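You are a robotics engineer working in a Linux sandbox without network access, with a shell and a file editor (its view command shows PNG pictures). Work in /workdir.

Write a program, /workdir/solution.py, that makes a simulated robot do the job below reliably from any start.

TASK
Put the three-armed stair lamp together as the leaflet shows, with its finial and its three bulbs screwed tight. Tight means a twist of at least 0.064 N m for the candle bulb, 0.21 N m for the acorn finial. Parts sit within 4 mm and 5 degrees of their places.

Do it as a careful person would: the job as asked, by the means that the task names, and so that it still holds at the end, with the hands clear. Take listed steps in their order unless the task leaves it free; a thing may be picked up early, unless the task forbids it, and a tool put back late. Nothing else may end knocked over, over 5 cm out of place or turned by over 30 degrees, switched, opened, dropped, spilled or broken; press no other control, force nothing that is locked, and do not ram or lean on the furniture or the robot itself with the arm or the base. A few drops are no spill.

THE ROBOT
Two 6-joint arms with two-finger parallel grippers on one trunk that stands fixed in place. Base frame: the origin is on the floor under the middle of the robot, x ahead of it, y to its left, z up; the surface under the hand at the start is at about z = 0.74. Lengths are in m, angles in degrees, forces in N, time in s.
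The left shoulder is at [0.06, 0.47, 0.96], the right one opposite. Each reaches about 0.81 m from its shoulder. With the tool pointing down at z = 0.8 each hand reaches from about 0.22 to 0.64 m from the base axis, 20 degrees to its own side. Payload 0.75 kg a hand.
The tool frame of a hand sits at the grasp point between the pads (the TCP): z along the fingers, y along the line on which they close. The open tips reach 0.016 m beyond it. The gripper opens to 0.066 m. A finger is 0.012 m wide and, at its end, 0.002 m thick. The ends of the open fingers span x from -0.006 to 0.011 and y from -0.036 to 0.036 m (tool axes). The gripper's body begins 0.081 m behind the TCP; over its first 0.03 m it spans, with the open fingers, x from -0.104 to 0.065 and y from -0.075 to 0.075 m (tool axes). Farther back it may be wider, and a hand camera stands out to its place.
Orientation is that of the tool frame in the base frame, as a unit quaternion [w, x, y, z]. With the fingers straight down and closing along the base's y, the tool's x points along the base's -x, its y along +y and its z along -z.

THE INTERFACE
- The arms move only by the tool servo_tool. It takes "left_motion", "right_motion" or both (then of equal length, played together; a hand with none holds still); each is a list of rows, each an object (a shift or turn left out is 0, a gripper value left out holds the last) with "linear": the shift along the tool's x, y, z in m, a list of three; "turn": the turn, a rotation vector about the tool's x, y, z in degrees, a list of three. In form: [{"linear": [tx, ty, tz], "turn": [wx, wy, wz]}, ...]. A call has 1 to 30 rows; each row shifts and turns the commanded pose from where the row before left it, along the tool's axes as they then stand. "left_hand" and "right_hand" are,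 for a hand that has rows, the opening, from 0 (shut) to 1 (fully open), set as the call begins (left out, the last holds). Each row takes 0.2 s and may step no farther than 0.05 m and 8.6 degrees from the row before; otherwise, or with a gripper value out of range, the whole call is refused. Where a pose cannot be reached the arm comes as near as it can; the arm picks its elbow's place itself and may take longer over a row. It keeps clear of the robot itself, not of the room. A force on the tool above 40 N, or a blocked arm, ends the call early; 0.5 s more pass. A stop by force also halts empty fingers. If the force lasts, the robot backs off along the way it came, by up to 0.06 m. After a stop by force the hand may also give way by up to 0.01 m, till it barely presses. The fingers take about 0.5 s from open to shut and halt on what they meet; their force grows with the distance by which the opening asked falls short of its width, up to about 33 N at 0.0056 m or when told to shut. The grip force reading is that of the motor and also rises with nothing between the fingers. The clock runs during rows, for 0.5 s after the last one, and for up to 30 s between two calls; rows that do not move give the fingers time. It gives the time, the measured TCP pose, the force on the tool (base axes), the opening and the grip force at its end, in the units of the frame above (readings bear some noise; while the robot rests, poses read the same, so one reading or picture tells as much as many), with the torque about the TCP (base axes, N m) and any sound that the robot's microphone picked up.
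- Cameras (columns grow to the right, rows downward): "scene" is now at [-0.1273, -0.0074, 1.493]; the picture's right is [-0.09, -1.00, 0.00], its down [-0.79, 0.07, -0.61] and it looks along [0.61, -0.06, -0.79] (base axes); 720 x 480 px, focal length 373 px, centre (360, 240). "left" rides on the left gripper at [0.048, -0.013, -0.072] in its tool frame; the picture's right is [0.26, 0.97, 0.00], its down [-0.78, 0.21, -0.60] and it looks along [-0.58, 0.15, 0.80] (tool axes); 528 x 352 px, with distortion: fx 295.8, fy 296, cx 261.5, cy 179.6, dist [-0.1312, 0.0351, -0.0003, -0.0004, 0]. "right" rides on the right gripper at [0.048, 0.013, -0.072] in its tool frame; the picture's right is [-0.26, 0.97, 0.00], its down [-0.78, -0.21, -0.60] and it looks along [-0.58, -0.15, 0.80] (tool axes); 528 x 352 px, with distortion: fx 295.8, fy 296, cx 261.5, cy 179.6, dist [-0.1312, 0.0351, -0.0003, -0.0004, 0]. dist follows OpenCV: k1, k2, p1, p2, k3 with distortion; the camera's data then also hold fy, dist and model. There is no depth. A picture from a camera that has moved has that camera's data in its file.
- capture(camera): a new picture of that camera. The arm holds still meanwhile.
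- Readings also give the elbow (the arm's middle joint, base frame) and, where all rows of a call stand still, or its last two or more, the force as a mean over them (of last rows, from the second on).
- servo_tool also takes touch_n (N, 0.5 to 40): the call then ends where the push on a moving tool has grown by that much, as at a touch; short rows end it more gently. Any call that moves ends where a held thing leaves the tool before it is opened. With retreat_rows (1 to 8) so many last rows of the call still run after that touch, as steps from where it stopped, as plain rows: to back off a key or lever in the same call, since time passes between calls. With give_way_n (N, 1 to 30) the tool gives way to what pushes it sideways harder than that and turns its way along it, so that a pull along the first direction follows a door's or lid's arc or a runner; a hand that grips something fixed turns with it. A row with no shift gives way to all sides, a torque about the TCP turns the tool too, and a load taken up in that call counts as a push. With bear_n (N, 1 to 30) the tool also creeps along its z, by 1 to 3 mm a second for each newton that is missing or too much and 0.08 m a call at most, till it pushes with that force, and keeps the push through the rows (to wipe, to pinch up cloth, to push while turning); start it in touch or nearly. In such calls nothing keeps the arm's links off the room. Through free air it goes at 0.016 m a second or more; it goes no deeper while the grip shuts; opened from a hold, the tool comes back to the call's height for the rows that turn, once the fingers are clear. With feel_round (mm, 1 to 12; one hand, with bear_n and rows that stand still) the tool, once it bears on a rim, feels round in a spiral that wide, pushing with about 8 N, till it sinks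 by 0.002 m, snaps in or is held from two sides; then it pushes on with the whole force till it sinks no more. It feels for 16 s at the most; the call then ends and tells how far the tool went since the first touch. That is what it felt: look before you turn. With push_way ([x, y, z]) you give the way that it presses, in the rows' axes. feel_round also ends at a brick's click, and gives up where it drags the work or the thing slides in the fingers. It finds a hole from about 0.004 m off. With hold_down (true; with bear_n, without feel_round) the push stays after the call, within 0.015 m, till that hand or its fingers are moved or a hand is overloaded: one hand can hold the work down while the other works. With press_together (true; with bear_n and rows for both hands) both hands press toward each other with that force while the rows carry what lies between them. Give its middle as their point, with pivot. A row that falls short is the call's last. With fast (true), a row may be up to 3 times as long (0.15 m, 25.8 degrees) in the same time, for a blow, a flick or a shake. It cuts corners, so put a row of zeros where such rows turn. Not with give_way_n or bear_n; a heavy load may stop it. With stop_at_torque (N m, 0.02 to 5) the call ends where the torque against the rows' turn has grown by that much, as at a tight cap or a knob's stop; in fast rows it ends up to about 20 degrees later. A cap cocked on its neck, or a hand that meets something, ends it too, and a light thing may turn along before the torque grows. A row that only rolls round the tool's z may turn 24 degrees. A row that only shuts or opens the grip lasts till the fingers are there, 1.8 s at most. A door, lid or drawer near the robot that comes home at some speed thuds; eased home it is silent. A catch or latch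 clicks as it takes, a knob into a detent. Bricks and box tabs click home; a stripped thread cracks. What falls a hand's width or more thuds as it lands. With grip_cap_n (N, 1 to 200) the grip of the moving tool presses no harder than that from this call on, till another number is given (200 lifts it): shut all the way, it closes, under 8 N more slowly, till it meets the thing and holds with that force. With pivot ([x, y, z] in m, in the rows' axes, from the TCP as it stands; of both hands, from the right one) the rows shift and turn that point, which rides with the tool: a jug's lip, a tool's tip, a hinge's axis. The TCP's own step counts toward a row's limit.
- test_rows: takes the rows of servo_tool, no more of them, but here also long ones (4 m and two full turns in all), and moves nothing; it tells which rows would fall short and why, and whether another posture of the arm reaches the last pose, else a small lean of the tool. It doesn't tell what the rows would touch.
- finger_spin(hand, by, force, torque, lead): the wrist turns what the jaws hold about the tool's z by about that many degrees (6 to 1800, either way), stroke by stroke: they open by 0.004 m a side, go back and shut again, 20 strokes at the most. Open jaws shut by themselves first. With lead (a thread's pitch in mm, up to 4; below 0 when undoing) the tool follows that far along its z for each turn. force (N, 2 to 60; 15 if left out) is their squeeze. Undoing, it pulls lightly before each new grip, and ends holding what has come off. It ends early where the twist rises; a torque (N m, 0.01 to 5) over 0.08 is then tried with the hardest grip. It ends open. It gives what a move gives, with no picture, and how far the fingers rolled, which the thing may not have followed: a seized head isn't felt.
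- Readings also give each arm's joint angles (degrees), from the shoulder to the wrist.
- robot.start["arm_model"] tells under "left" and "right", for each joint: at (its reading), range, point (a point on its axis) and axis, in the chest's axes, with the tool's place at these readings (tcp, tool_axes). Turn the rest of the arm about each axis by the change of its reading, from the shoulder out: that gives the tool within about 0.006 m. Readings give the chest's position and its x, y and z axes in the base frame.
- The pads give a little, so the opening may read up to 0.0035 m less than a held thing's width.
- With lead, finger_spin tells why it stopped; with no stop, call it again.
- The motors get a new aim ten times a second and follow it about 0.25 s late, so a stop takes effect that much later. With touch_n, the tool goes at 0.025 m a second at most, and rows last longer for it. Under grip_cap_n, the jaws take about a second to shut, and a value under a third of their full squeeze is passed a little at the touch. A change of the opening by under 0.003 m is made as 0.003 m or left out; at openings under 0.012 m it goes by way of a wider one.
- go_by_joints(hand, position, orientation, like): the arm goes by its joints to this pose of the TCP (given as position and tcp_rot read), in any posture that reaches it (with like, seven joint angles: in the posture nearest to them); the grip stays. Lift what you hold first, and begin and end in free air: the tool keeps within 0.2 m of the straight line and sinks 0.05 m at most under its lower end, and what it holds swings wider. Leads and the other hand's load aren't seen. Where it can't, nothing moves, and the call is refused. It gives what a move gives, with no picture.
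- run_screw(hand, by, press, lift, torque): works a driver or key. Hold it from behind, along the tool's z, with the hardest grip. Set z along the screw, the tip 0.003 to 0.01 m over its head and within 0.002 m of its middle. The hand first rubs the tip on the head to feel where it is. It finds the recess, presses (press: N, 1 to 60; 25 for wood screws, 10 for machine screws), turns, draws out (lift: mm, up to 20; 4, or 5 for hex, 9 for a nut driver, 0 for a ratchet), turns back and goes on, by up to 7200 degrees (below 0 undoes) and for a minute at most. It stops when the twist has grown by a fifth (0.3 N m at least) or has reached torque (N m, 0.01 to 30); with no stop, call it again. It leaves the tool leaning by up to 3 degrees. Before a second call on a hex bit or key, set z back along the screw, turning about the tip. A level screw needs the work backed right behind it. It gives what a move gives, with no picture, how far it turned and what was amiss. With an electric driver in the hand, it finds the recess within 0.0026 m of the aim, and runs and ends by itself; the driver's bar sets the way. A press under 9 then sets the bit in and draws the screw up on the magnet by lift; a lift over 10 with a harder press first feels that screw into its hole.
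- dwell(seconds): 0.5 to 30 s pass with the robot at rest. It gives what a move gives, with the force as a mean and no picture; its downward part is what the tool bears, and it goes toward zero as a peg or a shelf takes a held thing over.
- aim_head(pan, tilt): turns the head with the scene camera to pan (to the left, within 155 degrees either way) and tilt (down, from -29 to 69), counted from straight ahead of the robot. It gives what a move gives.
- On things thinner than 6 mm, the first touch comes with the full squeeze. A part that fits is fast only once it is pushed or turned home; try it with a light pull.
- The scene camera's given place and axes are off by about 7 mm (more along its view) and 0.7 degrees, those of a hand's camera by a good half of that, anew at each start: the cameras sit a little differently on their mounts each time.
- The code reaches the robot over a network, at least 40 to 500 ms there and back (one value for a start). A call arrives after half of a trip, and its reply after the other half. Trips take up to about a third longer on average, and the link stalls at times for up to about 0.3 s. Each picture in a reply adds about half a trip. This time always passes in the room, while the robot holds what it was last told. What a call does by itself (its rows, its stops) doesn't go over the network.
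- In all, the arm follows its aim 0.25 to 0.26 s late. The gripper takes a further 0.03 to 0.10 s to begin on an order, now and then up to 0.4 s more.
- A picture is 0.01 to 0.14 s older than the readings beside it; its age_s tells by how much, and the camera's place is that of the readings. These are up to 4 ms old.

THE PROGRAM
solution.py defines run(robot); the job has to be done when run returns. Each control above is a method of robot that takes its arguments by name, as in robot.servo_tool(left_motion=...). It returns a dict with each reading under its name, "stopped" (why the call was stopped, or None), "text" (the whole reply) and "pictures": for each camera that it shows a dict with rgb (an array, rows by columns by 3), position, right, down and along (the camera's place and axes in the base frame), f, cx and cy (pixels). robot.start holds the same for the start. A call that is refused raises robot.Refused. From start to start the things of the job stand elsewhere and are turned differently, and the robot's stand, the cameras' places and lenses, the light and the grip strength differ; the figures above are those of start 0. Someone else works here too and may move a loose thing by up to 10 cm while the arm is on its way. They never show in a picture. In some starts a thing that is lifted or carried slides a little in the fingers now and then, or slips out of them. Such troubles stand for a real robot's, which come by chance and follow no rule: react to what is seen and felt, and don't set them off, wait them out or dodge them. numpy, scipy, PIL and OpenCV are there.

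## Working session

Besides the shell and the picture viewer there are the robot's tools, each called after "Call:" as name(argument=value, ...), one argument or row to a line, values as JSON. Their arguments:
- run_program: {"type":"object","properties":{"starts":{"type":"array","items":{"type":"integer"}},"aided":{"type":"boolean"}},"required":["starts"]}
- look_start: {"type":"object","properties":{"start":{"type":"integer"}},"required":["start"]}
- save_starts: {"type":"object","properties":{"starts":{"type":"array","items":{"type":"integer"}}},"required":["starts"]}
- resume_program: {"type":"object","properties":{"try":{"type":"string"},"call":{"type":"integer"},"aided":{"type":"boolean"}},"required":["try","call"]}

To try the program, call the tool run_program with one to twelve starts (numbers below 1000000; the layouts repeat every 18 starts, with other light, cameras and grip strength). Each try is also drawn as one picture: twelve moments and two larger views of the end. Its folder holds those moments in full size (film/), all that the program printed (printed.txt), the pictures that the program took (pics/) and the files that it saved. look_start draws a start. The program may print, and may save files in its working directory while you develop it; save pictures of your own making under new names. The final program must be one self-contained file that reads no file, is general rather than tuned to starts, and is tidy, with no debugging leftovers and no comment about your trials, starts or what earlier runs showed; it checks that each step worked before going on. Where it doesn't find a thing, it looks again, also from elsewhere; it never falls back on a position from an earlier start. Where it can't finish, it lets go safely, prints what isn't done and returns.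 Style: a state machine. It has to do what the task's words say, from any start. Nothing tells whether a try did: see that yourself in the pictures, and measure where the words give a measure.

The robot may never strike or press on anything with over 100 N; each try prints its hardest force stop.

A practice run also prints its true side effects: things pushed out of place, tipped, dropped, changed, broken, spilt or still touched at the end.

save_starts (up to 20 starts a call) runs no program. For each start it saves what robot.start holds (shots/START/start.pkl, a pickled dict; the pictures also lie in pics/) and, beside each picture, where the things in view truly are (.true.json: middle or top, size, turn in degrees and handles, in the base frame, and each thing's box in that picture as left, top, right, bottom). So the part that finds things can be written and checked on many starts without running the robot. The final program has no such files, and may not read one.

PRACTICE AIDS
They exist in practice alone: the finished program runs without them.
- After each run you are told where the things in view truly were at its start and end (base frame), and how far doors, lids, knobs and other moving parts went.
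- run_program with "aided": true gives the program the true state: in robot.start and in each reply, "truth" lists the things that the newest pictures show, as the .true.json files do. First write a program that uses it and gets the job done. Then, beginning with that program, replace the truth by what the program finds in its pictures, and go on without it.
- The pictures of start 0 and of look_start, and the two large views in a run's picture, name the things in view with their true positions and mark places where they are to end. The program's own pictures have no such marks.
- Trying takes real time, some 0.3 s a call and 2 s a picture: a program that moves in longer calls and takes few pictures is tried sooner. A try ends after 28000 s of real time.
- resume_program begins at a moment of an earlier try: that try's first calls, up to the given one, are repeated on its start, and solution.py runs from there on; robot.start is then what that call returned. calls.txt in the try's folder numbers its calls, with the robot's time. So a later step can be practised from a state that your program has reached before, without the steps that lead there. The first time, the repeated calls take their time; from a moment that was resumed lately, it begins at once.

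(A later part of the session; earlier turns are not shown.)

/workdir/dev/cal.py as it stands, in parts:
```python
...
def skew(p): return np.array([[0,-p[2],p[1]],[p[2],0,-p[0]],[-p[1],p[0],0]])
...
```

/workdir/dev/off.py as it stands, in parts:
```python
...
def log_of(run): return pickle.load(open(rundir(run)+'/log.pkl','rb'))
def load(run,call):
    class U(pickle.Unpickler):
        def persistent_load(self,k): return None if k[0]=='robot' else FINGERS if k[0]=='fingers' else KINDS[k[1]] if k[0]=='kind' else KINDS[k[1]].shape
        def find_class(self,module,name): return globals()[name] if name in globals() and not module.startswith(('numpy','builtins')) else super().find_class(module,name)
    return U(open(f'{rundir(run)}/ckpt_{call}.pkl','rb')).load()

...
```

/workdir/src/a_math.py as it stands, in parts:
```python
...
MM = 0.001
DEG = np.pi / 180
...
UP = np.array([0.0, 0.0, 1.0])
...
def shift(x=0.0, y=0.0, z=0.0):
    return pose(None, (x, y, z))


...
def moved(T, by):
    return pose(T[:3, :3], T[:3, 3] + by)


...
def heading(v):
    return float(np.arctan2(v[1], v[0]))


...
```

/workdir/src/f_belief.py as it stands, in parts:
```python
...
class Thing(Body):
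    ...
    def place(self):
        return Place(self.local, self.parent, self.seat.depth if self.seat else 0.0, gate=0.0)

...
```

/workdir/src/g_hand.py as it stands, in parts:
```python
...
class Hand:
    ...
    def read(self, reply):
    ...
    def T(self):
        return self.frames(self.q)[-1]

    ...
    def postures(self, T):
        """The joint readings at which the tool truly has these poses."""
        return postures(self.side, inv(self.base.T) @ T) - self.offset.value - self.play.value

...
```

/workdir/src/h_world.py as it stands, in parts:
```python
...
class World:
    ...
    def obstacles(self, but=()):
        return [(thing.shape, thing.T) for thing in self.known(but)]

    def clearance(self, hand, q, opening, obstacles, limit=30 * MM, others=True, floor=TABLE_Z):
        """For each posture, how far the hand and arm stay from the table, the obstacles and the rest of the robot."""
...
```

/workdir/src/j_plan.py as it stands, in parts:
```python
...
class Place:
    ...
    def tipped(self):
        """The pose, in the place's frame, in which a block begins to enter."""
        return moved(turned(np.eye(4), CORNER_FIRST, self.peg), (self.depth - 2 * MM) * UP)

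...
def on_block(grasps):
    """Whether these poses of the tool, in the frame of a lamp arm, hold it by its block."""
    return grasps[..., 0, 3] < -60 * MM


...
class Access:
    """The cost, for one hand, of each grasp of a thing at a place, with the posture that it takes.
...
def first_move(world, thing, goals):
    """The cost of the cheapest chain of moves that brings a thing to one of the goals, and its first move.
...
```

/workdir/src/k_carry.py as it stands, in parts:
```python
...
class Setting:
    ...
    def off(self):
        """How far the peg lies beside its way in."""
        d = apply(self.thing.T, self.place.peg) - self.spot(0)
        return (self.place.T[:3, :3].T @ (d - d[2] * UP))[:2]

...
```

```bash
cd /workdir && cat > tmp/t1.py <<'E'
exec(open('/workdir/dev/off.py').read())
job=load('026_start84',212); w=job.world
th=w.things[9]
goals=job.goals(th)
print('goal', [g.T[:3,3] for g in goals], [heading(g.T[:3,0])/DEG for g in goals])
cost,move=first_move(w,th,goals)
print(cost,move.hand.name,move.grasp,th.kind.pitch[move.grasp]/DEG,th.kind.skew[move.grasp]/DEG,th.kind.leeway[move.grasp],move.target.place.T[:3,3],move.target.cost[move.grasp],move.target.q[move.grasp]/DEG)
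obst=w.obstacles(but=[th])
for h in w.hands:
  a=Access(w,h,th,goals[0],obst); b=Access(w,h,th,th.place,obst)
  rows=np.flatnonzero(on_block(th.kind.grasps))
  print(h.name)
  for r in rows: 
    if np.isfinite(a.cost[r]) or np.isfinite(b.cost[r]): print(r,th.kind.pitch[r]/DEG,th.kind.skew[r]/DEG,th.kind.leeway[r],round(b.cost[r],2),round(a.cost[r],2),a.q[r]/DEG)
E
python3 tmp/t1.py
```

```text
goal [array([0.4 , 0.01, 0.86])] [-37.320606698353664]
5.849415602584702 left 522 14.999999999999998 6.0 0.006 [0.4  0.01 0.86] 3.615709397357718 [  59.66   45.17   61.94   -6.93   88.65 -158.96]
left
504 5.0 0.0 0.011 0.03 inf [  58.76   35.97   77.5    -4.84   70.9  -161.31]
505 10.0 0.0 0.011 0.08 inf [  58.09   39.56   71.4    -3.36   78.19 -162.25]
506 14.999999999999998 0.0 0.011 0.19 inf [  57.47   43.5    64.84   -2.02   85.62 -162.85]
507 20.0 0.0 0.011 0.96 inf [  56.9    47.87   57.65   -0.75   93.26 -163.13]
508 25.0 0.0 0.011 2.24 inf [  56.39   52.81   49.53    0.56  101.27 -163.08]
509 -25.0 0.0 0.011 2.46 4.45 [ 56.22  54.68  46.42   0.52 102.52  16.91]
510 -29.999999999999996 0.0 0.011 3.12 inf [ 55.77  61.06  35.63   2.04 111.74  17.55]
511 -35.0 0.0 0.011 2.84 inf [55.36   nan   nan   nan   nan   nan]
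512 5.0 0.0 0.005 1.53 inf [  58.76   35.97   77.5    -4.84   70.9  -161.31]
513 10.0 0.0 0.005 1.58 inf [  58.09   39.56   71.4    -3.36   78.19 -162.25]
514 14.999999999999998 0.0 0.005 1.69 inf [  57.47   43.5    64.84   -2.02   85.62 -162.85]
515 20.0 0.0 0.005 2.46 inf [  56.9    47.87   57.65   -0.75   93.26 -163.13]
516 25.0 0.0 0.005 3.74 inf [  56.39   52.81   49.53    0.56  101.27 -163.08]
517 -25.0 0.0 0.005 3.96 5.95 [ 56.22  54.68  46.42   0.52 102.52  16.91]
518 -29.999999999999996 0.0 0.005 4.62 inf [ 55.77  61.06  35.63   2.04 111.74  17.55]
519 -35.0 0.0 0.005 4.34 inf [55.36   nan   nan   nan   nan   nan]
520 5.0 6.0 0.006 1.53 inf [  61.14   37.54   74.9   -10.42   74.09 -156.82]
521 10.0 6.0 0.006 1.56 inf [  60.38   41.16   68.67   -8.58   81.28 -158.07]
522 14.999999999999998 6.0 0.006 2.23 3.62 [  59.66   45.17   61.94   -6.93   88.65 -158.96]
523 20.0 6.0 0.006 4.26 3.08 [  58.98   49.65   54.49   -5.39   96.32 -159.5 ]
527 -35.0 6.0 0.006 6.23 inf [57. nan nan nan nan nan]
528 5.0 -6.0 0.006 1.58 inf [  56.31   34.8    79.86    1.11   68.25 -166.37]
529 10.0 -6.0 0.006 1.64 inf [  55.74   38.35   73.85    2.13   75.63 -166.91]
530 14.999999999999998 -6.0 0.006 1.74 inf [  55.23   42.24   67.42    3.07   83.09 -167.17]
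531 20.0 -6.0 0.006 1.91 inf [  54.78   46.52   60.43    4.02   90.71 -167.16]
532 25.0 -6.0 0.006 2.31 inf [  54.4    51.3    52.64    5.05   98.61 -166.84]
533 -25.0 -6.0 0.006 2.41 inf [54.27 53.1  49.7   5.04 99.76 13.28]
534 -29.999999999999996 -6.0 0.006 2.88 5.69 [ 53.96  59.02  39.83   6.33 108.54  14.13]
535 -35.0 -6.0 0.006 3.16 inf [ 53.69  67.45  25.07   8.3  119.6   16.11]
right
```

```bash
cd /workdir && cat > tmp/t1.py <<'E'
exec(open('/workdir/dev/off.py').read())
L=log_of('026_start84')
for j in L['start']['arm_model']['left']['joints'] if 'joints' in L['start']['arm_model']['left'] else [L['start']['arm_model']['left']]: print(j)
job=load('026_start84',212); w=job.world
th=w.things[9]; g=job.goals(th)[0]; h=w.hands[0]
for r in (506,507,522,523,509):
  gr=th.kind.grasps[r]
  for nm,T in (('high',shift(z=g.clear_height)@g.T@gr),('tipped',g.T@g.tipped@gr),('half',moved(g.T,15*MM*UP)@gr),('back',moved(g.T,65*MM*UP)@gr)):
    q=h.postures(T)[0]
    print(r,nm,q/DEG, w.clearance(h,q[None],0.0156,w.obstacles(but=[th]),12*MM,others=False)/MM)
E
python3 tmp/t1.py
```

```text
{'at': [54.22, 28.01, 0.0, 66.8, 0.17, 86.54, 53.92], 'range': [[-175.0, 175.0], [-104.0, 70.0], [0.0, 0.0], [2.0, 178.0], [-175.0, 175.0], [-105.0, 126.0], [-175.0, 175.0]], 'point': [[0.06, 0.47, -0.048], [0.06, 0.47, 0.0], [0.06, 0.47, 0.0], [0.1731, 0.313, 0.2369], [0.2896, 0.1514, 0.2201], [0.3479, 0.0705, 0.2118], [0.3462, 0.0723, 0.107]], 'axis': [[0.0, 0.0, -1.0], [0.8113, 0.5847, 0.0], [0.0, 0.0, 0.0], [0.8113, 0.5847, 0.0], [-0.5826, 0.8084, 0.0838], [0.8111, 0.5849, -0.003], [0.0161, -0.0173, 0.9997]], 'slides': [False, False, False, False, False, False, False], 'tcp': [0.3447, 0.074, 0.0121], 'tool_axes': [[-0.9999, 0.0042, 0.0154], [0.0044, 0.9998, 0.0173], [-0.0153, 0.0173, -0.9997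]]}
506 high [  57.47   41.52   62.38   -2.03   90.04 -162.5 ] [12.]
506 tipped [  54.77   33.99   80.44    4.22   69.12 -169.94] [-2.35]
506 half [  57.47   43.5    64.84   -2.02   85.62 -162.85] [7.17]
506 back [  57.48   40.55   60.42   -2.02   92.98 -162.26] [12.]
507 high [  56.91   46.05   55.05   -0.7    97.66 -162.68] [12.]
507 tipped [  54.3    37.58   74.46    4.9    76.48 -170.15] [2.54]
507 half [  56.9    47.87   57.65   -0.75   93.26 -163.13] [6.84]
507 back [  56.91   45.2    52.92   -0.64  100.63 -162.37] [12.]
522 high [  59.66   43.27   59.41   -6.93   93.09 -158.98] [11.5]
522 tipped [  57.18   34.91   78.32   -1.61   71.29 -163.93] [3.42]
522 half [  59.66   45.17   61.94   -6.93   88.65 -158.96] [6.3]
522 back [  59.66   42.34   57.36   -6.94   96.05 -159.  ] [12.]
523 high [  58.98   47.92   51.76   -5.38  100.77 -159.4 ] [12.]
523 tipped [  56.57   38.52   72.29   -0.38   78.58 -164.62] [7.25]
523 half [  58.98   49.65   54.49   -5.39   96.32 -159.5 ] [5.96]
523 back [  58.98   47.15   49.5    -5.36  103.79 -159.34] [12.]
509 high [ 56.22  53.15  43.44   0.68 107.    17.5 ] [12.]
509 tipped [53.76 42.92 65.77  5.53 84.79  9.91] [1.74]
509 half [ 56.22  54.68  46.42   0.52 102.52  16.91] [1.94]
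509 back [ 56.23  52.58  40.84   0.82 110.14  17.92] [12.]
```

```bash
cd /workdir && python3 dev/brief.py 026_start87 026_start89 026_start77 026_start85 | cut -c1-260 | grep -n '!!\|=='
```

```text
2:== 026_start87 1194
18:320 arm 7 l p20 y180 c4.46 !!333 the arm cannot be set down as it is held !!334 the arm cannot be set down as it is held ->arm holder(489,264) c2.9 relT [-2.08 3.05 2.72] lean 0/2
21:443 cover 10 l p-15 y315 c0.07 ->foot(318,91) c0.27 relT [1.6 -0.15 5.2 ] lean 3/0 !!486 the cover does not sit in its place
38:== 026_start89 1145
52:287 arm 8 l p15 y180 c3.94 !!300 the arm cannot be set down as it is held !!301 the arm cannot be set down as it is held ->arm holder(513,186) c2.75 relF [0.84 -1.66 0.62] lean 3/56
64:754 bulb 12 r p-60 y180 c1.96 ->arm(434,40) c1.77 relT [0.64 -1.03 10.71] lean 0/0 !!788 the bulb does not sit in its place
69:981 shade 5 r p-38 y225 c0.74 ->arm(432,44) c0.7 !!1067 the shade does not find its way in ->arm(433,45) c1.67 relT [2.64 -2.28 -0.94] lean 1/0
70:== 026_start77 1080
84:292 arm 9 l p20 y180 c0.98 !!304 the arm cannot be set down as it is held !!305 the arm cannot be set down as it is held ->None(452,504) c1.22 relF  lean 1/47
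100:929 shade 6 r p-22 y210 c0.62 !!940 the fingers did not close on the shade as they should
102:984 shade 6 r p-30 y180 c0.68 !!996 the fingers did not close on the shade as they should
105:== 026_start85 1212 [survey 22]
113:156 foot 3 l p30 y345 c0.36 !!174 the left hand was stopped: stopped in row 7 (left hand): the h
117:213 arm 7 l p25 y180 c0.41 !!219 the arm is not where it was
119:223 arm 8 l p-35 y0 c1.02 !!227 the arm is not where it was
121:231 arm 9 l p25 y180 c2.29 !!239 the fingers did not close on the arm as they should
146:1098 shade 4 r p-52 y315 c1.38 !!1113 the shade cannot be set down as it is held !!1114 the shade cannot be set down as it is held ->None(555,-216) c1.82 relT  lean 0/0
```

```bash
cd /workdir && python3 dev/brief.py 026_start83 026_start82 026_start88 026_start86| cut -c1-330
```

```text
== 026_start83 949
52 site [330. 120.] cost 24.21 False ['cover', 'bulb', 'bulb', 'column']
52 column 14 r p15 y60 c0.08 ->None(540,-110) c0.07 relT  lean 0/0
84 site [330. 120.] cost 18.7 False ['cover', 'bulb', 'bulb']
84 cover 10 l p-8 y315 c0.02 ->None(315,415) c0.02 relT  lean 0/0
112 site [330. 120.] cost 16.19 False ['bulb', 'bulb']
112 bulb 12 r p-105 y180 c1.49 ->None(341,-264) c0.5 relT  lean 88/86
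142 site [330. 120.] cost 16.19 False ['bulb']
156 site [330. 120.] cost 16.18 False []
156 foot 3 r p30 y0 c0.33 relT  lean 0/0
179 site [328.36 121.44] cost 11.36 True []
179 arm 9 l p25 y180 c0.98 ->foot(220,134) c1.23 !!192 no free way for the left hand ->foot(220,134) c2.14 relT [0.66 1.64 13.4 ] lean 3/2
220 arm 9 l p20 y180 c1.01 push [2.28 -2.48 1.67]
235 arm 7 l p25 y180 c1.02 ->foot(392,209) c1.39 relF [-0.86 1.46 13.54] lean 2/2
273 arm 7 l p20 y180 c0.73 push [0.85 -1.71 1.45]
289 arm 8 l p-30 y0 c3.83 ->foot(371,22) c4.27 relT [1.22 -0.34 0.73] lean 1/2
360 arm 8 l p-30 y0 c1.13 push [0.17 -0.18 2.07]
378 cover 10 l p-15 y315 c0.07 ->foot(328,121) c0.45 relT [-0.06 -0.22 2.16] lean 0/0
439 column 14 r p30 y45 c0.37 !!453 the column does not show in the fingers as it should ->foot(328,121) c1.2 relT [0.68 0.04 1.38] lean 0/0
486 finial 15 r p68 y0 c0.57 ->foot(328,121) c2.22 relT [-0.39 0.1 8.65] lean 1/0
522 finial 15 l p0 y30 c0.18
604 bulb 11 r p-52 y180 c2.07 ->arm(220,133) c1.52 relT [0.32 0.58 6.78] lean 1/0
646 bulb 11 l p0 y285 c0.86
696 bulb 12 r p-75 y180 c4.29 ->arm(370,21) c2.72 relT [0.82 1.11 9.17] lean 1/0
733 bulb 12 l p0 y150 c0.49
783 bulb 13 r p-98 y180 c0.9 ->None(495,-87) c0.93 relT  lean 86/86
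814 bulb 13 l p-38 y180 c2.49 ->arm(393,208) c0.54 relT [0.18 -0.04 7.71] lean 0/0
849 bulb 13 l p0 y45 c0.18
896 shade 4 r p-30 y135 c0.45 !!910 the shade does not show in the fingers as it should ->arm(219,135) c1.16 !!916 the shade does not show in the fingers as it should ->None(558,-215) c0.78 !!922 the shade does not show in the fingers as it should ->None(558,-215) c0.63 !!926 the shade does not show in the fingers as it should -
== 026_start82 722
52 site [390. 160.] cost 17.42 False ['cover', 'finial']
52 cover 10 l p30 y195 c0.52 ->None(375,-125) c0.58 relT  lean 0/0
83 site [390. 160.] cost 12.01 False ['finial']
83 finial 15 r p-82 y180 c0.75 ->None(463,-82) c0.56 relT  lean 91/90
116 site [390. 160.] cost 9.53 False []
116 foot 3 l p30 y315 c0.4 !!140 the left hand was stopped: stopped in row 6 (left hand): the h
148 site [399.64 145.45] cost 9.17 True []
148 arm 9 l p25 y180 c0.57 ->foot(362,247) c1.5 relF [-0.62 0.68 13.07] lean 1/2
184 arm 9 l p20 y180 c0.6 push [2.7 -0.72 1.35]
201 arm 7 l p25 y180 c0.6 ->foot(330,62) c1.59 relF [-0.34 1.57 14.76] lean 2/2
240 arm 7 l p20 y180 c0.73 push [1.26 -0.01 1.13]
255 arm 8 l p-25 y0 c0.19 ->foot(507,127) c5.11 relT [1.46 0.06 -3.5 ] lean 1/2
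292 arm 8 l p20 y180 c0.93 push [0.26 0.54 1.69]
309 cover 10 l p30 y195 c0.76 ->foot(400,146) c0.4 relT [0.54 0.04 1.59] lean 0/0
351 column 14 l p-30 y105 c1.43 ->foot(400,146) c0.42 relT [-0.43 0.57 2.25] lean 0/0
395 finial 15 r p-68 y180 c1.34 ->foot(400,146) c2.3 relT [-0.6 -0.44 8.41] lean 1/0
431 finial 15 l p0 y105 c0.18
513 bulb 13 r p-68 y180 c1.35 ->arm(362,248) c5.09 relT [-0.13 -0.38 8.77] lean 1/0
554 bulb 13 l p0 y0 c0.2
599 bulb 11 r p-75 y180 c0.88 ->arm(330,62) c2.85 relT [0.33 0.6 9.23] lean 1/0
631 bulb 11 l p0 y210 c0.17
679 bulb 12 r p-75 y180 c1.7 ->arm(506,126) c3.46 relT [0.34 -0.34 9.28] lean 1/0 !!713 no hand reaches the bulb in its seat !!714 no hand reaches the bulb in its seat !!715 no hand reaches the bulb in its seat !!716 no hand reaches the bulb in its seat !!717 no hand reaches the bulb in its seat !!718 no hand reaches the bulb in
== 026_start88 1061
52 site [350. 140.] cost 28.49 False ['cover', 'column', 'finial']
52 column 14 r p15 y75 c0.27 ->None(465,-95) c0.07 relT  lean 1/0
83 site [350. 140.] cost 23.0 False ['cover', 'finial']
83 cover 10 l p15 y30 c0.25 ->None(675,370) c0.16 relT  lean 0/0
116 site [350. 140.] cost 20.5 False ['finial']
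116 finial 15 r p90 y0 c0.35 ->None(317,-213) c0.38 relT  lean 90/90
148 site [350. 140.] cost 18.0 False []
148 foot 3 r p30 y90 c0.31 relT  lean 0/0
176 site [354.27 137.65] cost 12.77 True []
176 arm 9 l p25 y180 c0.42 ->foot(260,82) c1.6 relT [-0.3 2.18 15.01] lean 3/3
212 arm 9 l p20 y180 c0.71 push [1.11 -0.2 1.72]
227 arm 7 l p25 y180 c0.47 ->foot(353,246) c1.57 relF [-1.48 1.13 13.85] lean 2/2
264 arm 7 l p20 y180 c0.67 push [1.78 -2.33 1.63]
279 arm 8 l p-30 y0 c0.59 ->foot(449,84) c3.35 relT [1.15 -0.12 -2.15] lean 1/2
313 arm 8 l p20 y180 c0.8 push [0.33 0.15 2.12]
329 cover 10 l p22 y30 c0.17 ->foot(354,137) c0.18 relT [0.55 0.08 1.2 ] lean 0/0
369 column 14 r p-38 y315 c0.81 ->foot(354,138) c0.94 relT [-0.29 0.42 1.98] lean 0/0
411 finial 15 r p75 y0 c0.87 !!422 the right hand was stopped: stopped in row 5 (right hand): the
428 finial 15 r p68 y0 c1.18 !!439 the finial does not show in the fingers as it should ->foot(354,137) c2.77 !!446 the finial does not show in the fingers as it should ->None(342,-219) c1.74 !!453 the finial does not show in the fingers as it should ->None(342,-219) c3.01 !!457 the finial does not show in the fingers as it shou
481 finial 15 l p60 y0 c1.64 ->foot(354,137) c2.81 relT [0.16 -1.48 9.5 ] lean 1/0
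517 finial 15 l p0 y75 c0.88
592 bulb 13 r p-52 y180 c1.88 ->arm(260,82) c1.34 relT [0.19 -0.98 8.82] lean 0/0
630 bulb 13 l p0 y225 c0.19
674 bulb 12 r p-60 y180 c1.6 ->arm(449,83) c1.89 relT [0.3 0.02 8.43] lean 0/0
712 bulb 12 l p0 y120 c0.93
756 bulb 11 r p82 y0 c1.11 ->None(304,-31) c0.67 relT  lean 86/86
789 bulb 11 l p-68 y180 c1.31 ->arm(354,246) c1.81 relT [0.55 0.49 9.03] lean 1/0
828 bulb 11 l p0 y15 c0.2
872 shade 5 l p-30 y135 c0.53 ->arm(350,247) c0.29 relT [0.97 -0.29 -2.29] lean 1/0
956 shade 6 r p-22 y15 c0.17 ->arm(260,82) c0.38 relT [-0.31 0.39 -1.79] lean 0/0
1010 shade 4 r p-38 y120 c0.7 ->arm(450,86) c0.97 relT [0.4 1.17 -0.59] lean 0/0
== 026_start86 1111
54 site [340. 60.] cost 19.71 False ['bulb']
54 bulb 11 l p-90 y180 c0.59 ->None(341,314) c0.56 relT  lean 88/86
82 site [340. 60.] cost 14.21 False []
82 foot 3 r p30 y45 c0.3 relT  lean 0/0
117 site [343.06 58.59] cost 10.84 True []
117 arm 8 l p20 y180 c0.17 ->foot(293,155) c2.2 relF [-1.66 1.22 13.9 ] lean 1/2
155 arm 8 l p20 y180 c0.56 push [2.23 -2.19 2.01]
170 arm 7 l p20 y180 c0.95 ->foot(284,-34) c2.12 relF [-0.48 1.33 13.3 ] lean 1/2
209 arm 7 r p20 y180 c0.55 push [1.48 3.26 1.53]
228 arm 9 l p-52 y90 c0.2 ->None(477,112) c0.03 relT  lean 56/57
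259 arm 9 l p-52 y90 c0.04 ->None(477,112) c0.03 relT  lean 56/57
284 arm 9 l p-52 y90 c0.04 ->None(477,112) c0.04 relT  lean 56/57
309 arm 9 l p25 y180 c5.76 !!317 the left hand has run into something
320 arm 9 l p25 y180 c5.89 !!329 the left hand has run into something
332 arm 9 l p25 y180 c6.66 ->foot(451,53) c4.8 relT [-1.4 -1.21 15.81] lean 2/2
366 arm 9 l p20 y180 c1.87 push [0.56 0.57 1.99]
382 cover 10 l p0 y300 c0.01 !!393 the left hand was stopped: stopped in row 7 (left hand): the h
399 cover 10 l p0 y285 c0.14 ->foot(343,58) c0.62 relT [0.51 -0.08 2.62] lean 0/0
443 column 14 l p0 y0 c0.0 ->foot(343,58) c0.0 relT [-0.17 0.44 2.18] lean 0/0
482 finial 15 r p-98 y180 c0.58 ->None(405,-61) c0.45 relT  lean 90/90
516 finial 15 r p75 y0 c0.43 ->foot(343,58) c2.72 relT [-0.23 -0.42 9.28] lean 0/0
549 finial 15 l p0 y90 c0.18
628 bulb 13 r p-52 y180 c1.82 ->arm(292,155) c1.4 relT [-0.29 0.99 7.83] lean 1/0
665 bulb 13 l p0 y330 c0.17
711 bulb 12 r p-52 y180 c1.86 ->arm(451,53) c1.43 relT [0.27 -0.75 7.91] lean 1/0
748 bulb 12 l p0 y90 c2.99
797 bulb 11 l p-90 y180 c0.65 ->None(289,269) c0.52 relT  lean 87/86
831 bulb 11 l p-45 y180 c2.46 ->arm(284,-34) c0.96 relT [0.98 -0.83 9.39] lean 0/0
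868 bulb 11 r p0 y330 c0.2
933 shade 6 r p8 y30 c0.02 ->arm(285,-34) c0.11 !!944 the right arm did not get where it was sent: stopped (right ha
951 shade 5 r p-45 y345 c0.8 ->arm(294,156) c1.2 relT [-0.19 -0.65 -1.09] lean 0/0
1008 shade 4 r p0 y15 c0.0 ->arm(285,-34) c0.0 relT [-0.88 0.73 -4.16] lean 1/0
1039 shade 6 r p-38 y300 c1.03 ->arm(452,57) c1.65 relT [0.15 -0.7 -1.74] lean 1/0
```

```bash
cd /workdir && python3 dev/lg.py 026_start83 896 949 -f | cut -c1-200 | head -70; cat dev/ov.py | head -40
```

```text
896 STATE choose_job
896 STATE take
896 take shade 4 right pitch -30.0 yaw 135.0 cost 0.45 [ 35.11  50.8   67.   -27.68  63.43 -81.07]
901   fit bulb holder#2 s0.98 n204 [-0.   0.2  0.1 -0.1 -0.6 -0.4] sig [0.2 0.2 0.2 1.  1.1 0.8]
901   fit shade#4 s0.61 n413 [ 0.1 -0.1 -0.   0.2 -0.5  0.8] sig [ 0.2  0.2 20.   0.5  0.5  0.7]
903   fit bulb holder#2 s0.97 n137 [ 0.   0.1  0.  -0.6  0.3 -0.2] sig [0.2 0.1 0.1 0.5 0.5 0.6]
903   fit shade#4 s0.59 n398 [ 0.  -0.1 -0.  -0.  -0.2  0.7] sig [ 0.2  0.2 20.   0.4  0.4  0.6]
906 settled [-0.28  0.23  0.08 -0.25 -0.12 -0.46]
907 grip 57.0 58.0
909   fit bulb holder#2 s0.97 n137 [ 0.   0.1  0.  -0.3 -0.1 -0.3] sig [0.2 0.2 0.2 0.7 0.7 0.6]
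909   fit shade#4 s0.45 n345 [  3.7   3.6  -0.   -3.9   4.  -24.5] sig [ 1.7  1.7 20.1  0.5  0.5  0.7]
910   fit bulb holder#2 s0.98 n133 [ 0.   0.1  0.  -0.   0.  -0.2] sig [0.1 0.1 0.1 0.4 0.4 0.5]
910   fit shade#4 s0.40 n374 [ -8.2 -11.9   0.    2.1  -4.3 -17.1] sig [ 1.7  1.7 20.1  0.5  0.5  0.7]
910 TROUBLE the shade does not show in the fingers as it should
910 STATE recover
911 STATE put_aside
911 STATE set_down
911 put shade on arm [219.2  134.91 827.75] cost 1.16 [  77.17   41.42   66.55  -11.89   47.09 -143.94]
915   fit foot#3 s0.99 n41 [-0.  -0.  -0.   0.5 -0.2 -0.4] sig [0.2 0.2 0.2 1.3 1.3 1.3]
915   fit arm#8 s0.81 n186 [ 0.1 -0.2 -1.  -0.9 -0.7  0. ] sig [0.2 0.2 0.2 0.6 0.4 0.8]
915   fit arm#7 s0.76 n20 [-0.   0.1  0.2  0.6 -0.2  0.3] sig [0.4 0.4 0.3 0.6 0.5 0.9]
915   fit bulb#11 s0.99 n47 [-0.   0.  -0.  -0.1  0.7 -0. ] sig [0.4 0.5 0.5 0.6 0.5 0.8]
915   fit cover#10 s0.86 n78 [ 0.  -0.3  0.   0.2  0.2  0.3] sig [0.2 0.2 0.5 0.3 0.3 0.6]
915   fit column#14 s0.75 n86 [ 0.  -0.2  0.   0.4  0.5  0.5] sig [0.2 0.2 0.5 0.3 0.2 0.6]
915   fit bulb#12 s0.72 n19 [ 0.  -0.1 -0.  -0.9 -0.5 -0.2] sig [0.5 0.5 0.5 0.7 0.6 0.7]
915   fit finial#15 s0.81 n52 [-0.1 -0.2  0.  -0.   0.7  0.3] sig [0.5 0.4 0.5 0.4 0.4 0.6]
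915   fit shade#4 s0.58 n320 [ -2.5   5.5  -0.1  -4.3  -4.  -24. ] sig [ 1.8  1.9 20.1  0.4  0.5  0.7]
915   fit arm#9 s0.53 n146 [ 0.  -0.2 -0.4 -0.   0.7 -0.3] sig [0.2 0.2 0.1 0.3 0.2 0.6]
916   fit foot#3 s0.95 n45 [-0.   0.  -0.  -0.  -0.5 -0.3] sig [0.1 0.1 0.1 0.2 0.2 0.5]
916   fit arm#8 s0.82 n191 [-0.  -0.2 -0.7 -0.5 -0.5 -0. ] sig [0.2 0.2 0.2 0.3 0.2 0.5]
916   fit arm#7 s0.74 n21 [0.1 0.2 0.2 0.  0.1 0.1] sig [0.3 0.3 0.3 0.3 0.3 0.6]
916   fit bulb#11 s0.99 n46 [ 0.   0.2  0.  -0.2 -0.  -0.2] sig [0.4 0.4 0.5 0.3 0.3 0.5]
916   fit cover#10 s0.83 n83 [-0.1 -0.1  0.  -0.  -0.   0.2] sig [0.1 0.2 0.5 0.2 0.2 0.4]
916   fit column#14 s0.74 n82 [-0.1 -0.2  0.   0.3  0.3  0.3] sig [0.2 0.2 0.5 0.2 0.2 0.4]
916   fit bulb#12 s0.63 n19 [ 0.  -0.  -0.  -0.6 -0.5 -0.1] sig [0.5 0.5 0.5 0.6 0.6 0.6]
916   fit finial#15 s0.77 n52 [-0.  -0.2  0.  -0.1  0.4  0.3] sig [0.4 0.4 0.5 0.3 0.2 0.4]
916   fit shade#4 s0.59 n359 [  2.3   0.8   0.   -2.8  -1.8 -22.4] sig [ 1.8  1.9 20.1  0.4  0.5  0.7]
916   fit arm#9 s0.53 n146 [-0.  -0.2 -0.3  0.   0.5 -0.3] sig [0.2 0.2 0.1 0.2 0.2 0.4]
916 TROUBLE the shade does not show in the fingers as it should
916 STATE recover
917 STATE put_aside
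917 STATE set_down
917 put shade on None [ 557.8  -215.04  740.04] cost 0.78 [ 35.16  56.9   54.5  -24.73  76.37 -71.83]
921   fit bulb holder#2 s0.97 n119 [-0.   0.1  0.1 -0.6 -0.5 -0.3] sig [0.2 0.2 0.2 1.  1.  0.8]
921   fit shade#4 s0.39 n388 [-10.5 -10.7   0.    1.3  -4.6 -16.4] sig [ 1.9  2.  20.1  0.4  0.6  0.7]
922   fit bulb holder#2 s0.99 n116 [ 0.   0.1  0.  -0.1 -0.1 -0.3] sig [0.1 0.1 0.1 0.5 0.5 0.7]
922   fit shade#4 s0.23 n382 [-11.  -11.    0.   -0.    1.9  -3.3] sig [ 1.9  2.  20.1  0.4  0.6  0.7]
922 TROUBLE the shade does not show in the fingers as it should
922 STATE recover
923 STATE put_aside
923 STATE set_down
923 put shade on None [ 557.8  -215.04  740.04] cost 0.63 [ 35.25  50.95  66.85 -27.83  63.8  -81.05]
925   fit bulb holder#2 s0.98 n138 [-0.   0.1  0.  -0.1 -0.3 -0.4] sig [0.2 0.2 0.2 0.8 0.9 0.8]
925   fit shade#4 s0.33 n387 [-12.7  -6.3  -0.    2.5  -5.5 -15.8] sig [ 2.1  2.1 20.1  0.5  0.5  0.7]
926   fit bulb holder#2 s0.98 n136 [ 0.   0.   0.  -0.  -0.  -0.1] sig [0.1 0.1 0.1 0.4 0.4 0.6]
926   fit shade#4 s0.41 n381 [ -9.  -12.   -0.    3.   -3.4 -18.6] sig [ 2.1  2.1 20.1  0.5  0.5  0.7]
926 TROUBLE the shade does not show in the fingers as it should
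926 STATE recover
927 STATE put_aside
927 STATE set_down
927 put shade on None [ 315. -230.  740.] cost 0.4 [34.35 35.81 97.62 17.64 76.51 15.99]
930   fit bulb holder#2 s0.93 n155 [ 0.1 -0.2  0.1  0.8  0.8  0.1] sig [0.2 0.2 0.2 1.  1.  0.8]
930   fit shade#6 s0.58 n45 [-0.1  0.1 -0.  -0.5 -0.8  1.2] sig [ 0.2  0.2 20.   0.8  0.6  0.7]
930   fit shade#4 s0.37 n390 [  1.2  14.    0.   -4.   -1.4 -16.9] sig [ 2.1  2.3 20.1  0.6  0.4  0.7]
931   fit bulb holder#2 s0.93 n158 [-0.  -0.1  0.   0.3  0.3 -0.2] sig [0.1 0.1 0.1 0.4 0.4 0.4]
931   fit shade#6 s0.54 n46 [-0.1 -0.  -0.  -0.3 -0.7  0.9] sig [ 0.2  0.2 20.   0.6  0.5  0.6]
931   fit shade#4 s0.42 n374 [ -0.8   7.7   0.   -1.6  -0.1 -20.3] sig [ 2.1  2.3 20.1  0.6  0.4  0.7]
931 TROUBLE the shade does not show in the fingers as it should
931 STATE recover
932 STATE put_aside
# ov.py RUN calls(list expr) [cols] [scale] [-n no overlay]: pictures with believed edges -> tmp/a.png
import sys,pickle,glob,os
sys.path.insert(0,'/workdir/dev'); from mont import mont
for f in sorted(glob.glob('/workdir/src/[a-e]_*.py')): exec(open(f).read())
a=[x for x in sys.argv[1:] if not x.startswith('-')]
d=glob.glob(f'/workdir/runs/*{a[0]}')[-1]; L=pickle.load(open(d+'/log.pkl','rb'))
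want=eval(a[1]); cols=int(a[2]) if len(a)>2 else 2; sc=float(a[3]) if len(a)>3 else 1
kinds=catalogue(); looks={n[1]:n for n in L['notes'] if n[0]=='look'}
ims=[];labs=[]
files=dict(zip([i+1 for i,c in enumerate(L['calls']) if c[0]=='capture'],[f for f in sorted(glob.glob(d+'/pics/*.png'),key=lambda f:int(os.path.basename(f).split('_')[0])) if not os.path.basename(f).startswith('000')]))
for c in want:
    if c>len(L['calls']) or L['calls'][c-1][0]!='capture': continue
    cam=L['calls'][c-1][1]['camera']; p=dict(L['calls'][c-1][2]['pictures'][cam])
    p['rgb']=cv2.imread(files[c])[:,:,::-1]
    im=cv2.resize(np.ascontiguousarray(p['rgb']),None,fx=sc,fy=sc,interpolation=cv2.INTER_CUBIC if sc>1 else cv2.INTER_AREA)
    if c in looks and '-n' not in sys.argv:
        n=looks[c]; v=View(p,n[3],np.array([137.,150,124]))
        for i,name,T,o in n[4]:
            ct=Contour(v,kinds[name].shape,T,[(kinds[m].shape,U) for j,m,U,_ in n[4] if j!=i and norm(U[:3,3]-T[:3,3])<.25],spacing=4)
            col={True:(0,255,0),False:(255,0,0),None:(255,0,255),'-':(0,128,255)}[o]
            for x,y in ct.found: im[min(int((y+.5)*sc),im.shape[0]-1),min(int((x+.5)*sc),im.shape[1]-1)]=col
    if cam!='scene': im=im[::-1,::-1]
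    crop=[x for x in sys.argv if x.startswith('-x')]
    if crop: x0,y0,x1,y1=[int(float(t)*sc) for t in crop[0][2:].split(',')]; im=im[y0:y1,x0:x1]
    ims.append(im); labs.append(f'{c} {cam}')
mont(ims,cols,'/workdir/tmp/a.png',1,labs); print(labs)
```

```bash
cd /workdir && rm -f tmp/a.png; python3 dev/ov.py 026_start83 "[903,909,910,916]" 2 1.2; python3 - <<'E'
exec(open('/workdir/dev/off.py').read())
L=log_of('026_start83')
for c in (903,909,910,916):
    print(c,[(t.get('name'),t.get('middle',t.get('top')),t.get('tilt')) for t in L['calls'][c-1][2].get('truth',[]) if 'shade' in t.get('name','')])
for c in range(904,912):
    r=L['calls'][c-1][2]
    if 'right_grip_width' in r: print(c,r['right_grip_width'],r['right_position'],r['right_finger_force'])
E
```

```text
['903 right', '909 right', '910 right', '916 right']
903 [('fluted shade', None, 0), ('fluted shade', None, 0), ('fluted shade', None, 0)]
909 [('fluted shade', None, 0), ('fluted shade', None, 2), ('fluted shade', None, 0)]
910 [('fluted shade', None, 0), ('fluted shade', None, 2), ('fluted shade', None, 0)]
916 [('fluted shade', None, 0), ('fluted shade', None, 2), ('fluted shade', None, 0)]
904 0.066 [0.5499, -0.2282, 0.7798] 0.1
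905 0.066 [0.5495, -0.2288, 0.7799] 0.0
906 0.066 [0.5496, -0.2268, 0.7818] 0.0
907 0.057 [0.5495, -0.2266, 0.7823] 15.3
908 0.0575 [0.5493, -0.2262, 0.8193] 13.5
911 0.0575 [0.5496, -0.2257, 0.8204] 13.4
```

View /workdir/tmp/a.png

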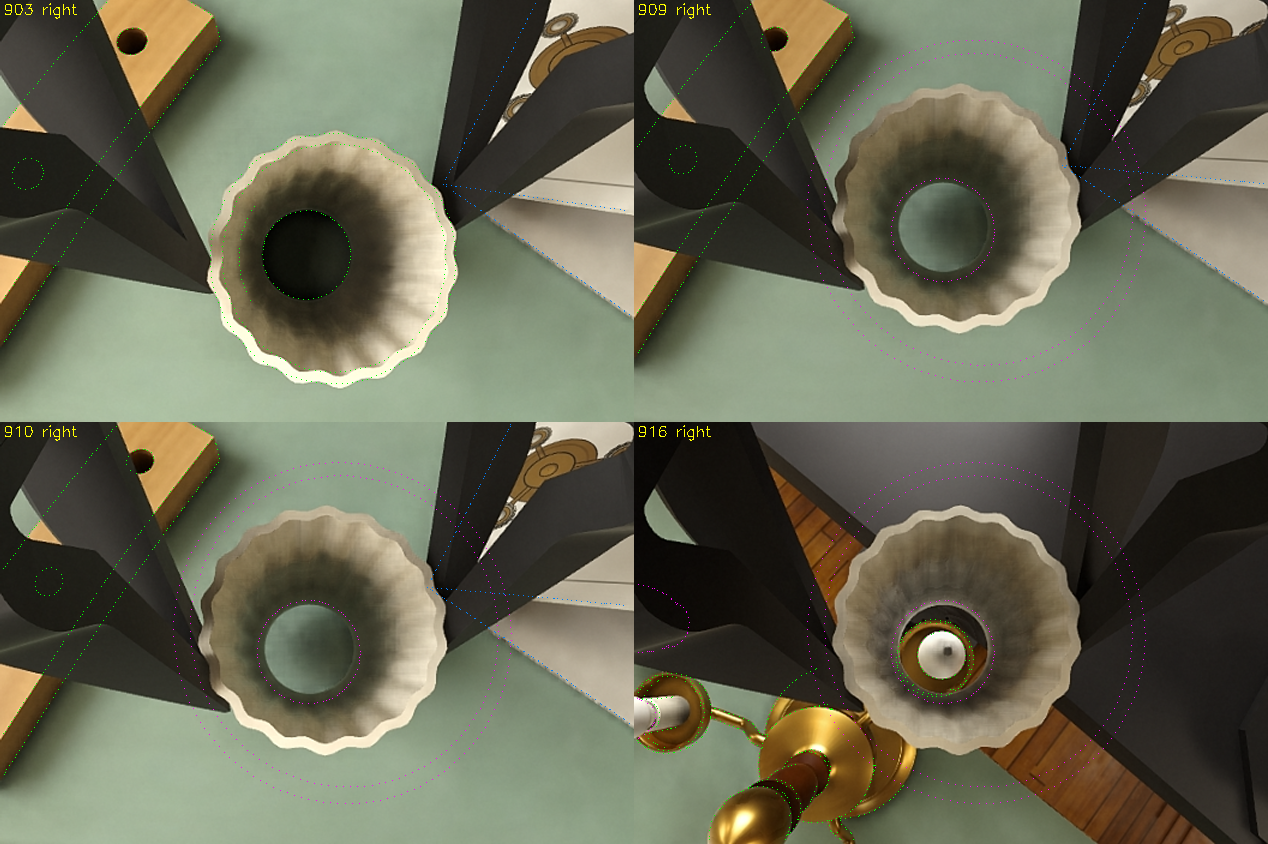

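```bash
cd /workdir && python3 - <<'E'
exec(open('/workdir/dev/off.py').read())
L=log_of('026_start83')
for c in (903,909,916):
    print(c,[{k:v for k,v in t.items() if k not in('box',)} for t in L['calls'][c-1][2].get('truth',[]) if 'shade' in t.get('name','')][1])
for n in L['notes']:
    if n[0]=='look' and n[1] in (903,909,916): print([(T[:3,3]) for i,nm,T,o in n[4] if i==4])
E
sed -n 1,60p src/d_parts.py
```

```text
903 {'name': 'fluted shade', 'centre': [0.554, -0.215, 0.78], 'size': [0.06, 0.057, 0.08], 'yaw': 153.0, 'tilt': 0, 'foot_top_z': [0.74, 0.82]}
909 {'name': 'fluted shade', 'centre': [0.554, -0.213, 0.793], 'size': [0.06, 0.057, 0.08], 'yaw': 150.0, 'tilt': 2, 'foot_top_z': [0.752, 0.835]}
916 {'name': 'fluted shade', 'centre': [0.218, 0.133, 0.961], 'size': [0.06, 0.057, 0.08], 'yaw': -111.0, 'tilt': 2, 'foot_top_z': [0.919, 1.003]}
[array([ 0.56, -0.22,  0.74])]
[array([ 0.56, -0.22,  0.78])]
[array([0.22, 0.13, 0.94])]


# ---------------------------------------------------------------- the parts (sizes in mm)

HUB_TOP, ROD_TOP, ARM_SPAN, SOCKET_TOP = 87.3, 188.0, 108.85, 117.2
SLOTS = [rz(k * 2 * np.pi / 3) for k in range(3)]
BULB_HOLES = [shift(x * MM) for x in (-70, 0, 70)]
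ARM_POCKETS = [shift(x * MM, -49.8 * MM) for x in (-80, 0, 80)]
YAWS = 24


def foot_solids():
    solids = [Lathe([(0, 0), (70, 0), (70, 7.1), (56, 15.4), (21.9, 25.6), (14.8, 38.4), (14.3, 47.8), (12.4, 54.2),
                     (29.1, 54.9), (37.9, 61.1), (37.9, HUB_TOP), (0, HUB_TOP)], BRASS, sides=64)]
    for T in SLOTS:
        for top, beyond in ((HUB_TOP, 37.9), (HUB_TOP + 30, 58)):
            solids += [Block((12.7, 28.7), (-8, 8), (64, top), BRASS, T, hollow=True),
                       Block((26.7, beyond), (-4.8, 4.8), (75.4, top), BRASS, T, hollow=True)]
    return solids + [Lathe([(0, 85), (3.8, 85), (3.8, 186.5), (2.8, ROD_TOP), (0, ROD_TOP)], STEEL)]


def arm_solids():
    """The origin is the middle of the socket's top; the square block lies toward -x."""
    bend = [(-82.3, -35.4), (-60.5, -35.4), (-42, -58.6), (-16.3, -59.8), (-1.1, -51.7), (0, -39.5)]
    return [Block((-96, -80.3), (-7.8, 7.8), (-50.7, -29.9), BRASS), *tube(bend, 4.1, BRASS),
            Lathe([(0, -39.5), (5, -39.5), (10.6, -31.5), (26.8, -30), (26.8, -21.3), (25, -21.3), (25, -29),
                   (0, -29)], BRASS),
            Lathe([(0, -30), (10.6, -30), (10.6, 0), (6.3, 0), (6.3, -15), (0, -15)], WHITE)]


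def cover_solids():
    return [Lathe([(4.3, 0), (39, 0), (39, 4.5), (30, 7.1), (12.4, 15), (12.7, 24.3), (10.9, 28), (4.3, 28)], BRASS,
                  sides=64)]


def column_solids():
    return [Lathe([(4.3, 0), (13.9, 0), (13.9, 3.4), (9.5, 10.4), (12.6, 34), (8.5, 50.6), (13, 55.7), (13.8, 60),
                   (4.3, 60)], BROWN)]


def finial_solids():
    return [Lathe([(0, 14), (4.3, 14), (4.3, 0), (9.7, 0), (9.7, 3.8), (6.6, 5.8), (13.3, 10.1), (14.4, 17.5),
                   (12.9, 26.1), (8, 33.7), (0, 38)], BRASS)]


def bulb_solids():
    return [Lathe([(0, 0), (3.5, 0), (5.4, 1.6), (5.4, 14.6), (0, 14.6)], STEEL),
            Lathe([(0, 13.6), (7.9, 13.6), (12.3, 23.3), (13.5, 35.7), (12.9, 43.7), (8.8, 60.4), (2, 71.6), (0, 74)],
                  WHITE)]


def shade_solids():
    outside = [(22.8, 0), (23.3, 10), (27.5, 22.4), (29, 34.2), (28.6, 53.2), (27.2, 64.9), (29.5, 80)]
    return [Lathe(outside + [(r - 2.7, z) for r, z in outside[::-1]], WHITE)]


def bulb_holder_solids():
    return [Block((-100, 100), (-22, 22), (0, 20), WOOD)] + [Bore(6.5, 5, 20, WOOD, T) for T in BULB_HOLES]
```

```bash
cd /workdir && python3 dev/lg.py 026_start88 411 482 -f | grep -v 'fit \(arm\|foot\|cover\|column\|bulb\|shade\|leaf\)' | cut -c1-220 | head -64; rm -f tmp/a.png; python3 dev/ov.py 026_start88 "[434,438,439,446,453,457]" 3 0.8
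```

```text
411   fit finial#15 s0.86 n46 [ 0.2 -0.2 -0.1 -0.1 -0.2 -0.1] sig [6.  5.9 0.6 0.5 0.3 0.8]
411 STATE choose_job
411 STATE fasten
411 STATE choose_job
411 STATE take
411 take finial 15 right pitch 75.0 yaw 0.0 cost 0.87 [ 45.86  33.9  103.26   0.6   56.68   5.04]
416   fit finial#15 s0.86 n127 [-0.1  0.1 -0.1 -0.2  0.1  1.2] sig [6.  5.9 0.6 0.4 0.4 0.7]
416 revise finial 1.01 1.02 1.0
418   fit finial#15 s0.86 n145 [ 0.4 -0.4  0.3 -0.2 -0.   1.2] sig [6.  5.9 0.4 0.3 0.3 0.6]
420 settled [ 0.06  0.27  0.21  0.33 -0.37  0.24]
421 grip 28.5 28.6
422 TROUBLE the right hand was stopped: stopped in row 5 (right hand): the held thing left the tool; the commanded pose is now the measured one
422 STATE recover
425 STATE choose_job
425 STATE inspect
428 find finial 15 1.01 [ 339.97 -200.89  753.7 ]
428 STATE choose_job
428 STATE take
428 take finial 15 right pitch 67.5 yaw 0.0 cost 1.18 [ 50.99  33.21 105.15 -14.65  53.52 -31.87]
431   fit finial#15 s0.60 n124 [ -4.6  -0.2 -12.9  -0.   -0.2  -0.7] sig [2.4 7.9 1.7 0.8 0.6 1.1]
431 revise finial 0.84 0.84 1.0
433   fit finial#15 s0.60 n144 [ 1.1 -0.2 -2.5 -0.1  0.4  1.6] sig [1.7 8.5 0.9 0.5 0.5 1.7]
435 settled [ 0.12  0.05  0.2  -0.32 -0.15  0.1 ]
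436 grip 28.2 28.6
438   fit finial#15 s0.40 n140 [-3.7  0.5  1.7  0.3 -0.   0.3] sig [2.  8.7 2.1 0.2 0.5 1.1]
439   fit finial#15 s0.40 n151 [-4.3  0.6  1.2  0.  -0.2  1.5] sig [2.  8.7 2.1 0.2 0.5 1.1]
439 TROUBLE the finial does not show in the fingers as it should
439 STATE recover
440 STATE put_aside
440 STATE set_down
440 put finial on foot [354.21 137.44 915.37] cost 2.77 [ 51.07  45.37  66.96  79.03  49.43 -96.99]
445   fit finial#15 s0.41 n131 [ 2.6  1.9 -0.   0.4 -1.  -0.2] sig [1.9 2.1 8.8 0.4 1.1 0.6]
446   fit finial#15 s0.45 n133 [-2.3  1.9  0.   0.3 -3.5 -0.7] sig [1.9 2.1 8.8 0.4 1.1 0.6]
446 TROUBLE the finial does not show in the fingers as it should
446 STATE recover
447 STATE put_aside
447 STATE set_down
447 put finial on None [ 341.98 -219.39  752.36] cost 1.74 [ 50.99  33.32 105.02 -14.63  53.68 -31.74]
452   fit finial#15 s0.44 n131 [ 5.5  0.8 -2.6 -0.7  1.5 -2.9] sig [2.3 8.7 2.3 0.3 0.6 1.1]
453   fit finial#15 s0.40 n135 [-2.2 -0.3  0.8 -0.2  0.2  0.9] sig [2.3 8.7 2.3 0.3 0.6 1.1]
453 TROUBLE the finial does not show in the fingers as it should
453 STATE recover
454 STATE put_aside
454 STATE set_down
454 put finial on None [ 341.98 -219.39  752.36] cost 3.01 [ 51.01  33.34 105.   -14.58  53.56 -31.78]
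456   fit finial#15 s0.44 n132 [ 8.4  1.3 -2.9 -1.   1.9 -4.4] sig [2.5 8.7 2.3 0.3 0.6 1.1]
457   fit finial#15 s0.44 n139 [-3.1 -0.3 -0.7 -0.4  0.1  0.7] sig [2.5 8.7 2.3 0.3 0.6 1.1]
457 TROUBLE the finial does not show in the fingers as it should
457 STATE recover
458 STATE put_aside
458 STATE set_down
458 put finial on None [347.42  -5.08 748.94] cost 0.39 [  60.52   48.83   70.52    0.17   59.73 -114.94]
464   fit finial#15 s0.43 n132 [ 0.3  1.3  0.8 -1.  -0.3 -0.3] sig [8.2 2.5 3.9 0.7 0.3 1.1]
465   fit finial#15 s0.43 n138 [ 0.   0.5  0.1 -0.9 -0.5 -0.1] sig [8.2 2.5 3.9 0.7 0.3 1.1]
465 TROUBLE the finial does not show in the fingers as it should
465 STATE recover
466 STATE put_aside
466 STATE set_down
466 put finial on None [330.08  12.42 748.94] cost 0.4 [ 60.65  48.79  70.57   0.24  59.79 155.24]
472   fit finial#15 s0.44 n139 [-0.3 -0.1 -0.2  0.4 -1.1 -0.9] sig [2.7 8.2 3.9 0.3 0.7 1.1]
473   fit finial#15 s0.45 n130 [-6.3 -1.5 -3.8  0.6 -2.4 -2.1] sig [2.7 8.2 3.9 0.3 0.7 1.1]
473 TROUBLE the finial does not show in the fingers as it should
473 STATE recover
474 STATE put_aside
['438 right', '439 right', '446 right', '453 right', '457 right']
```

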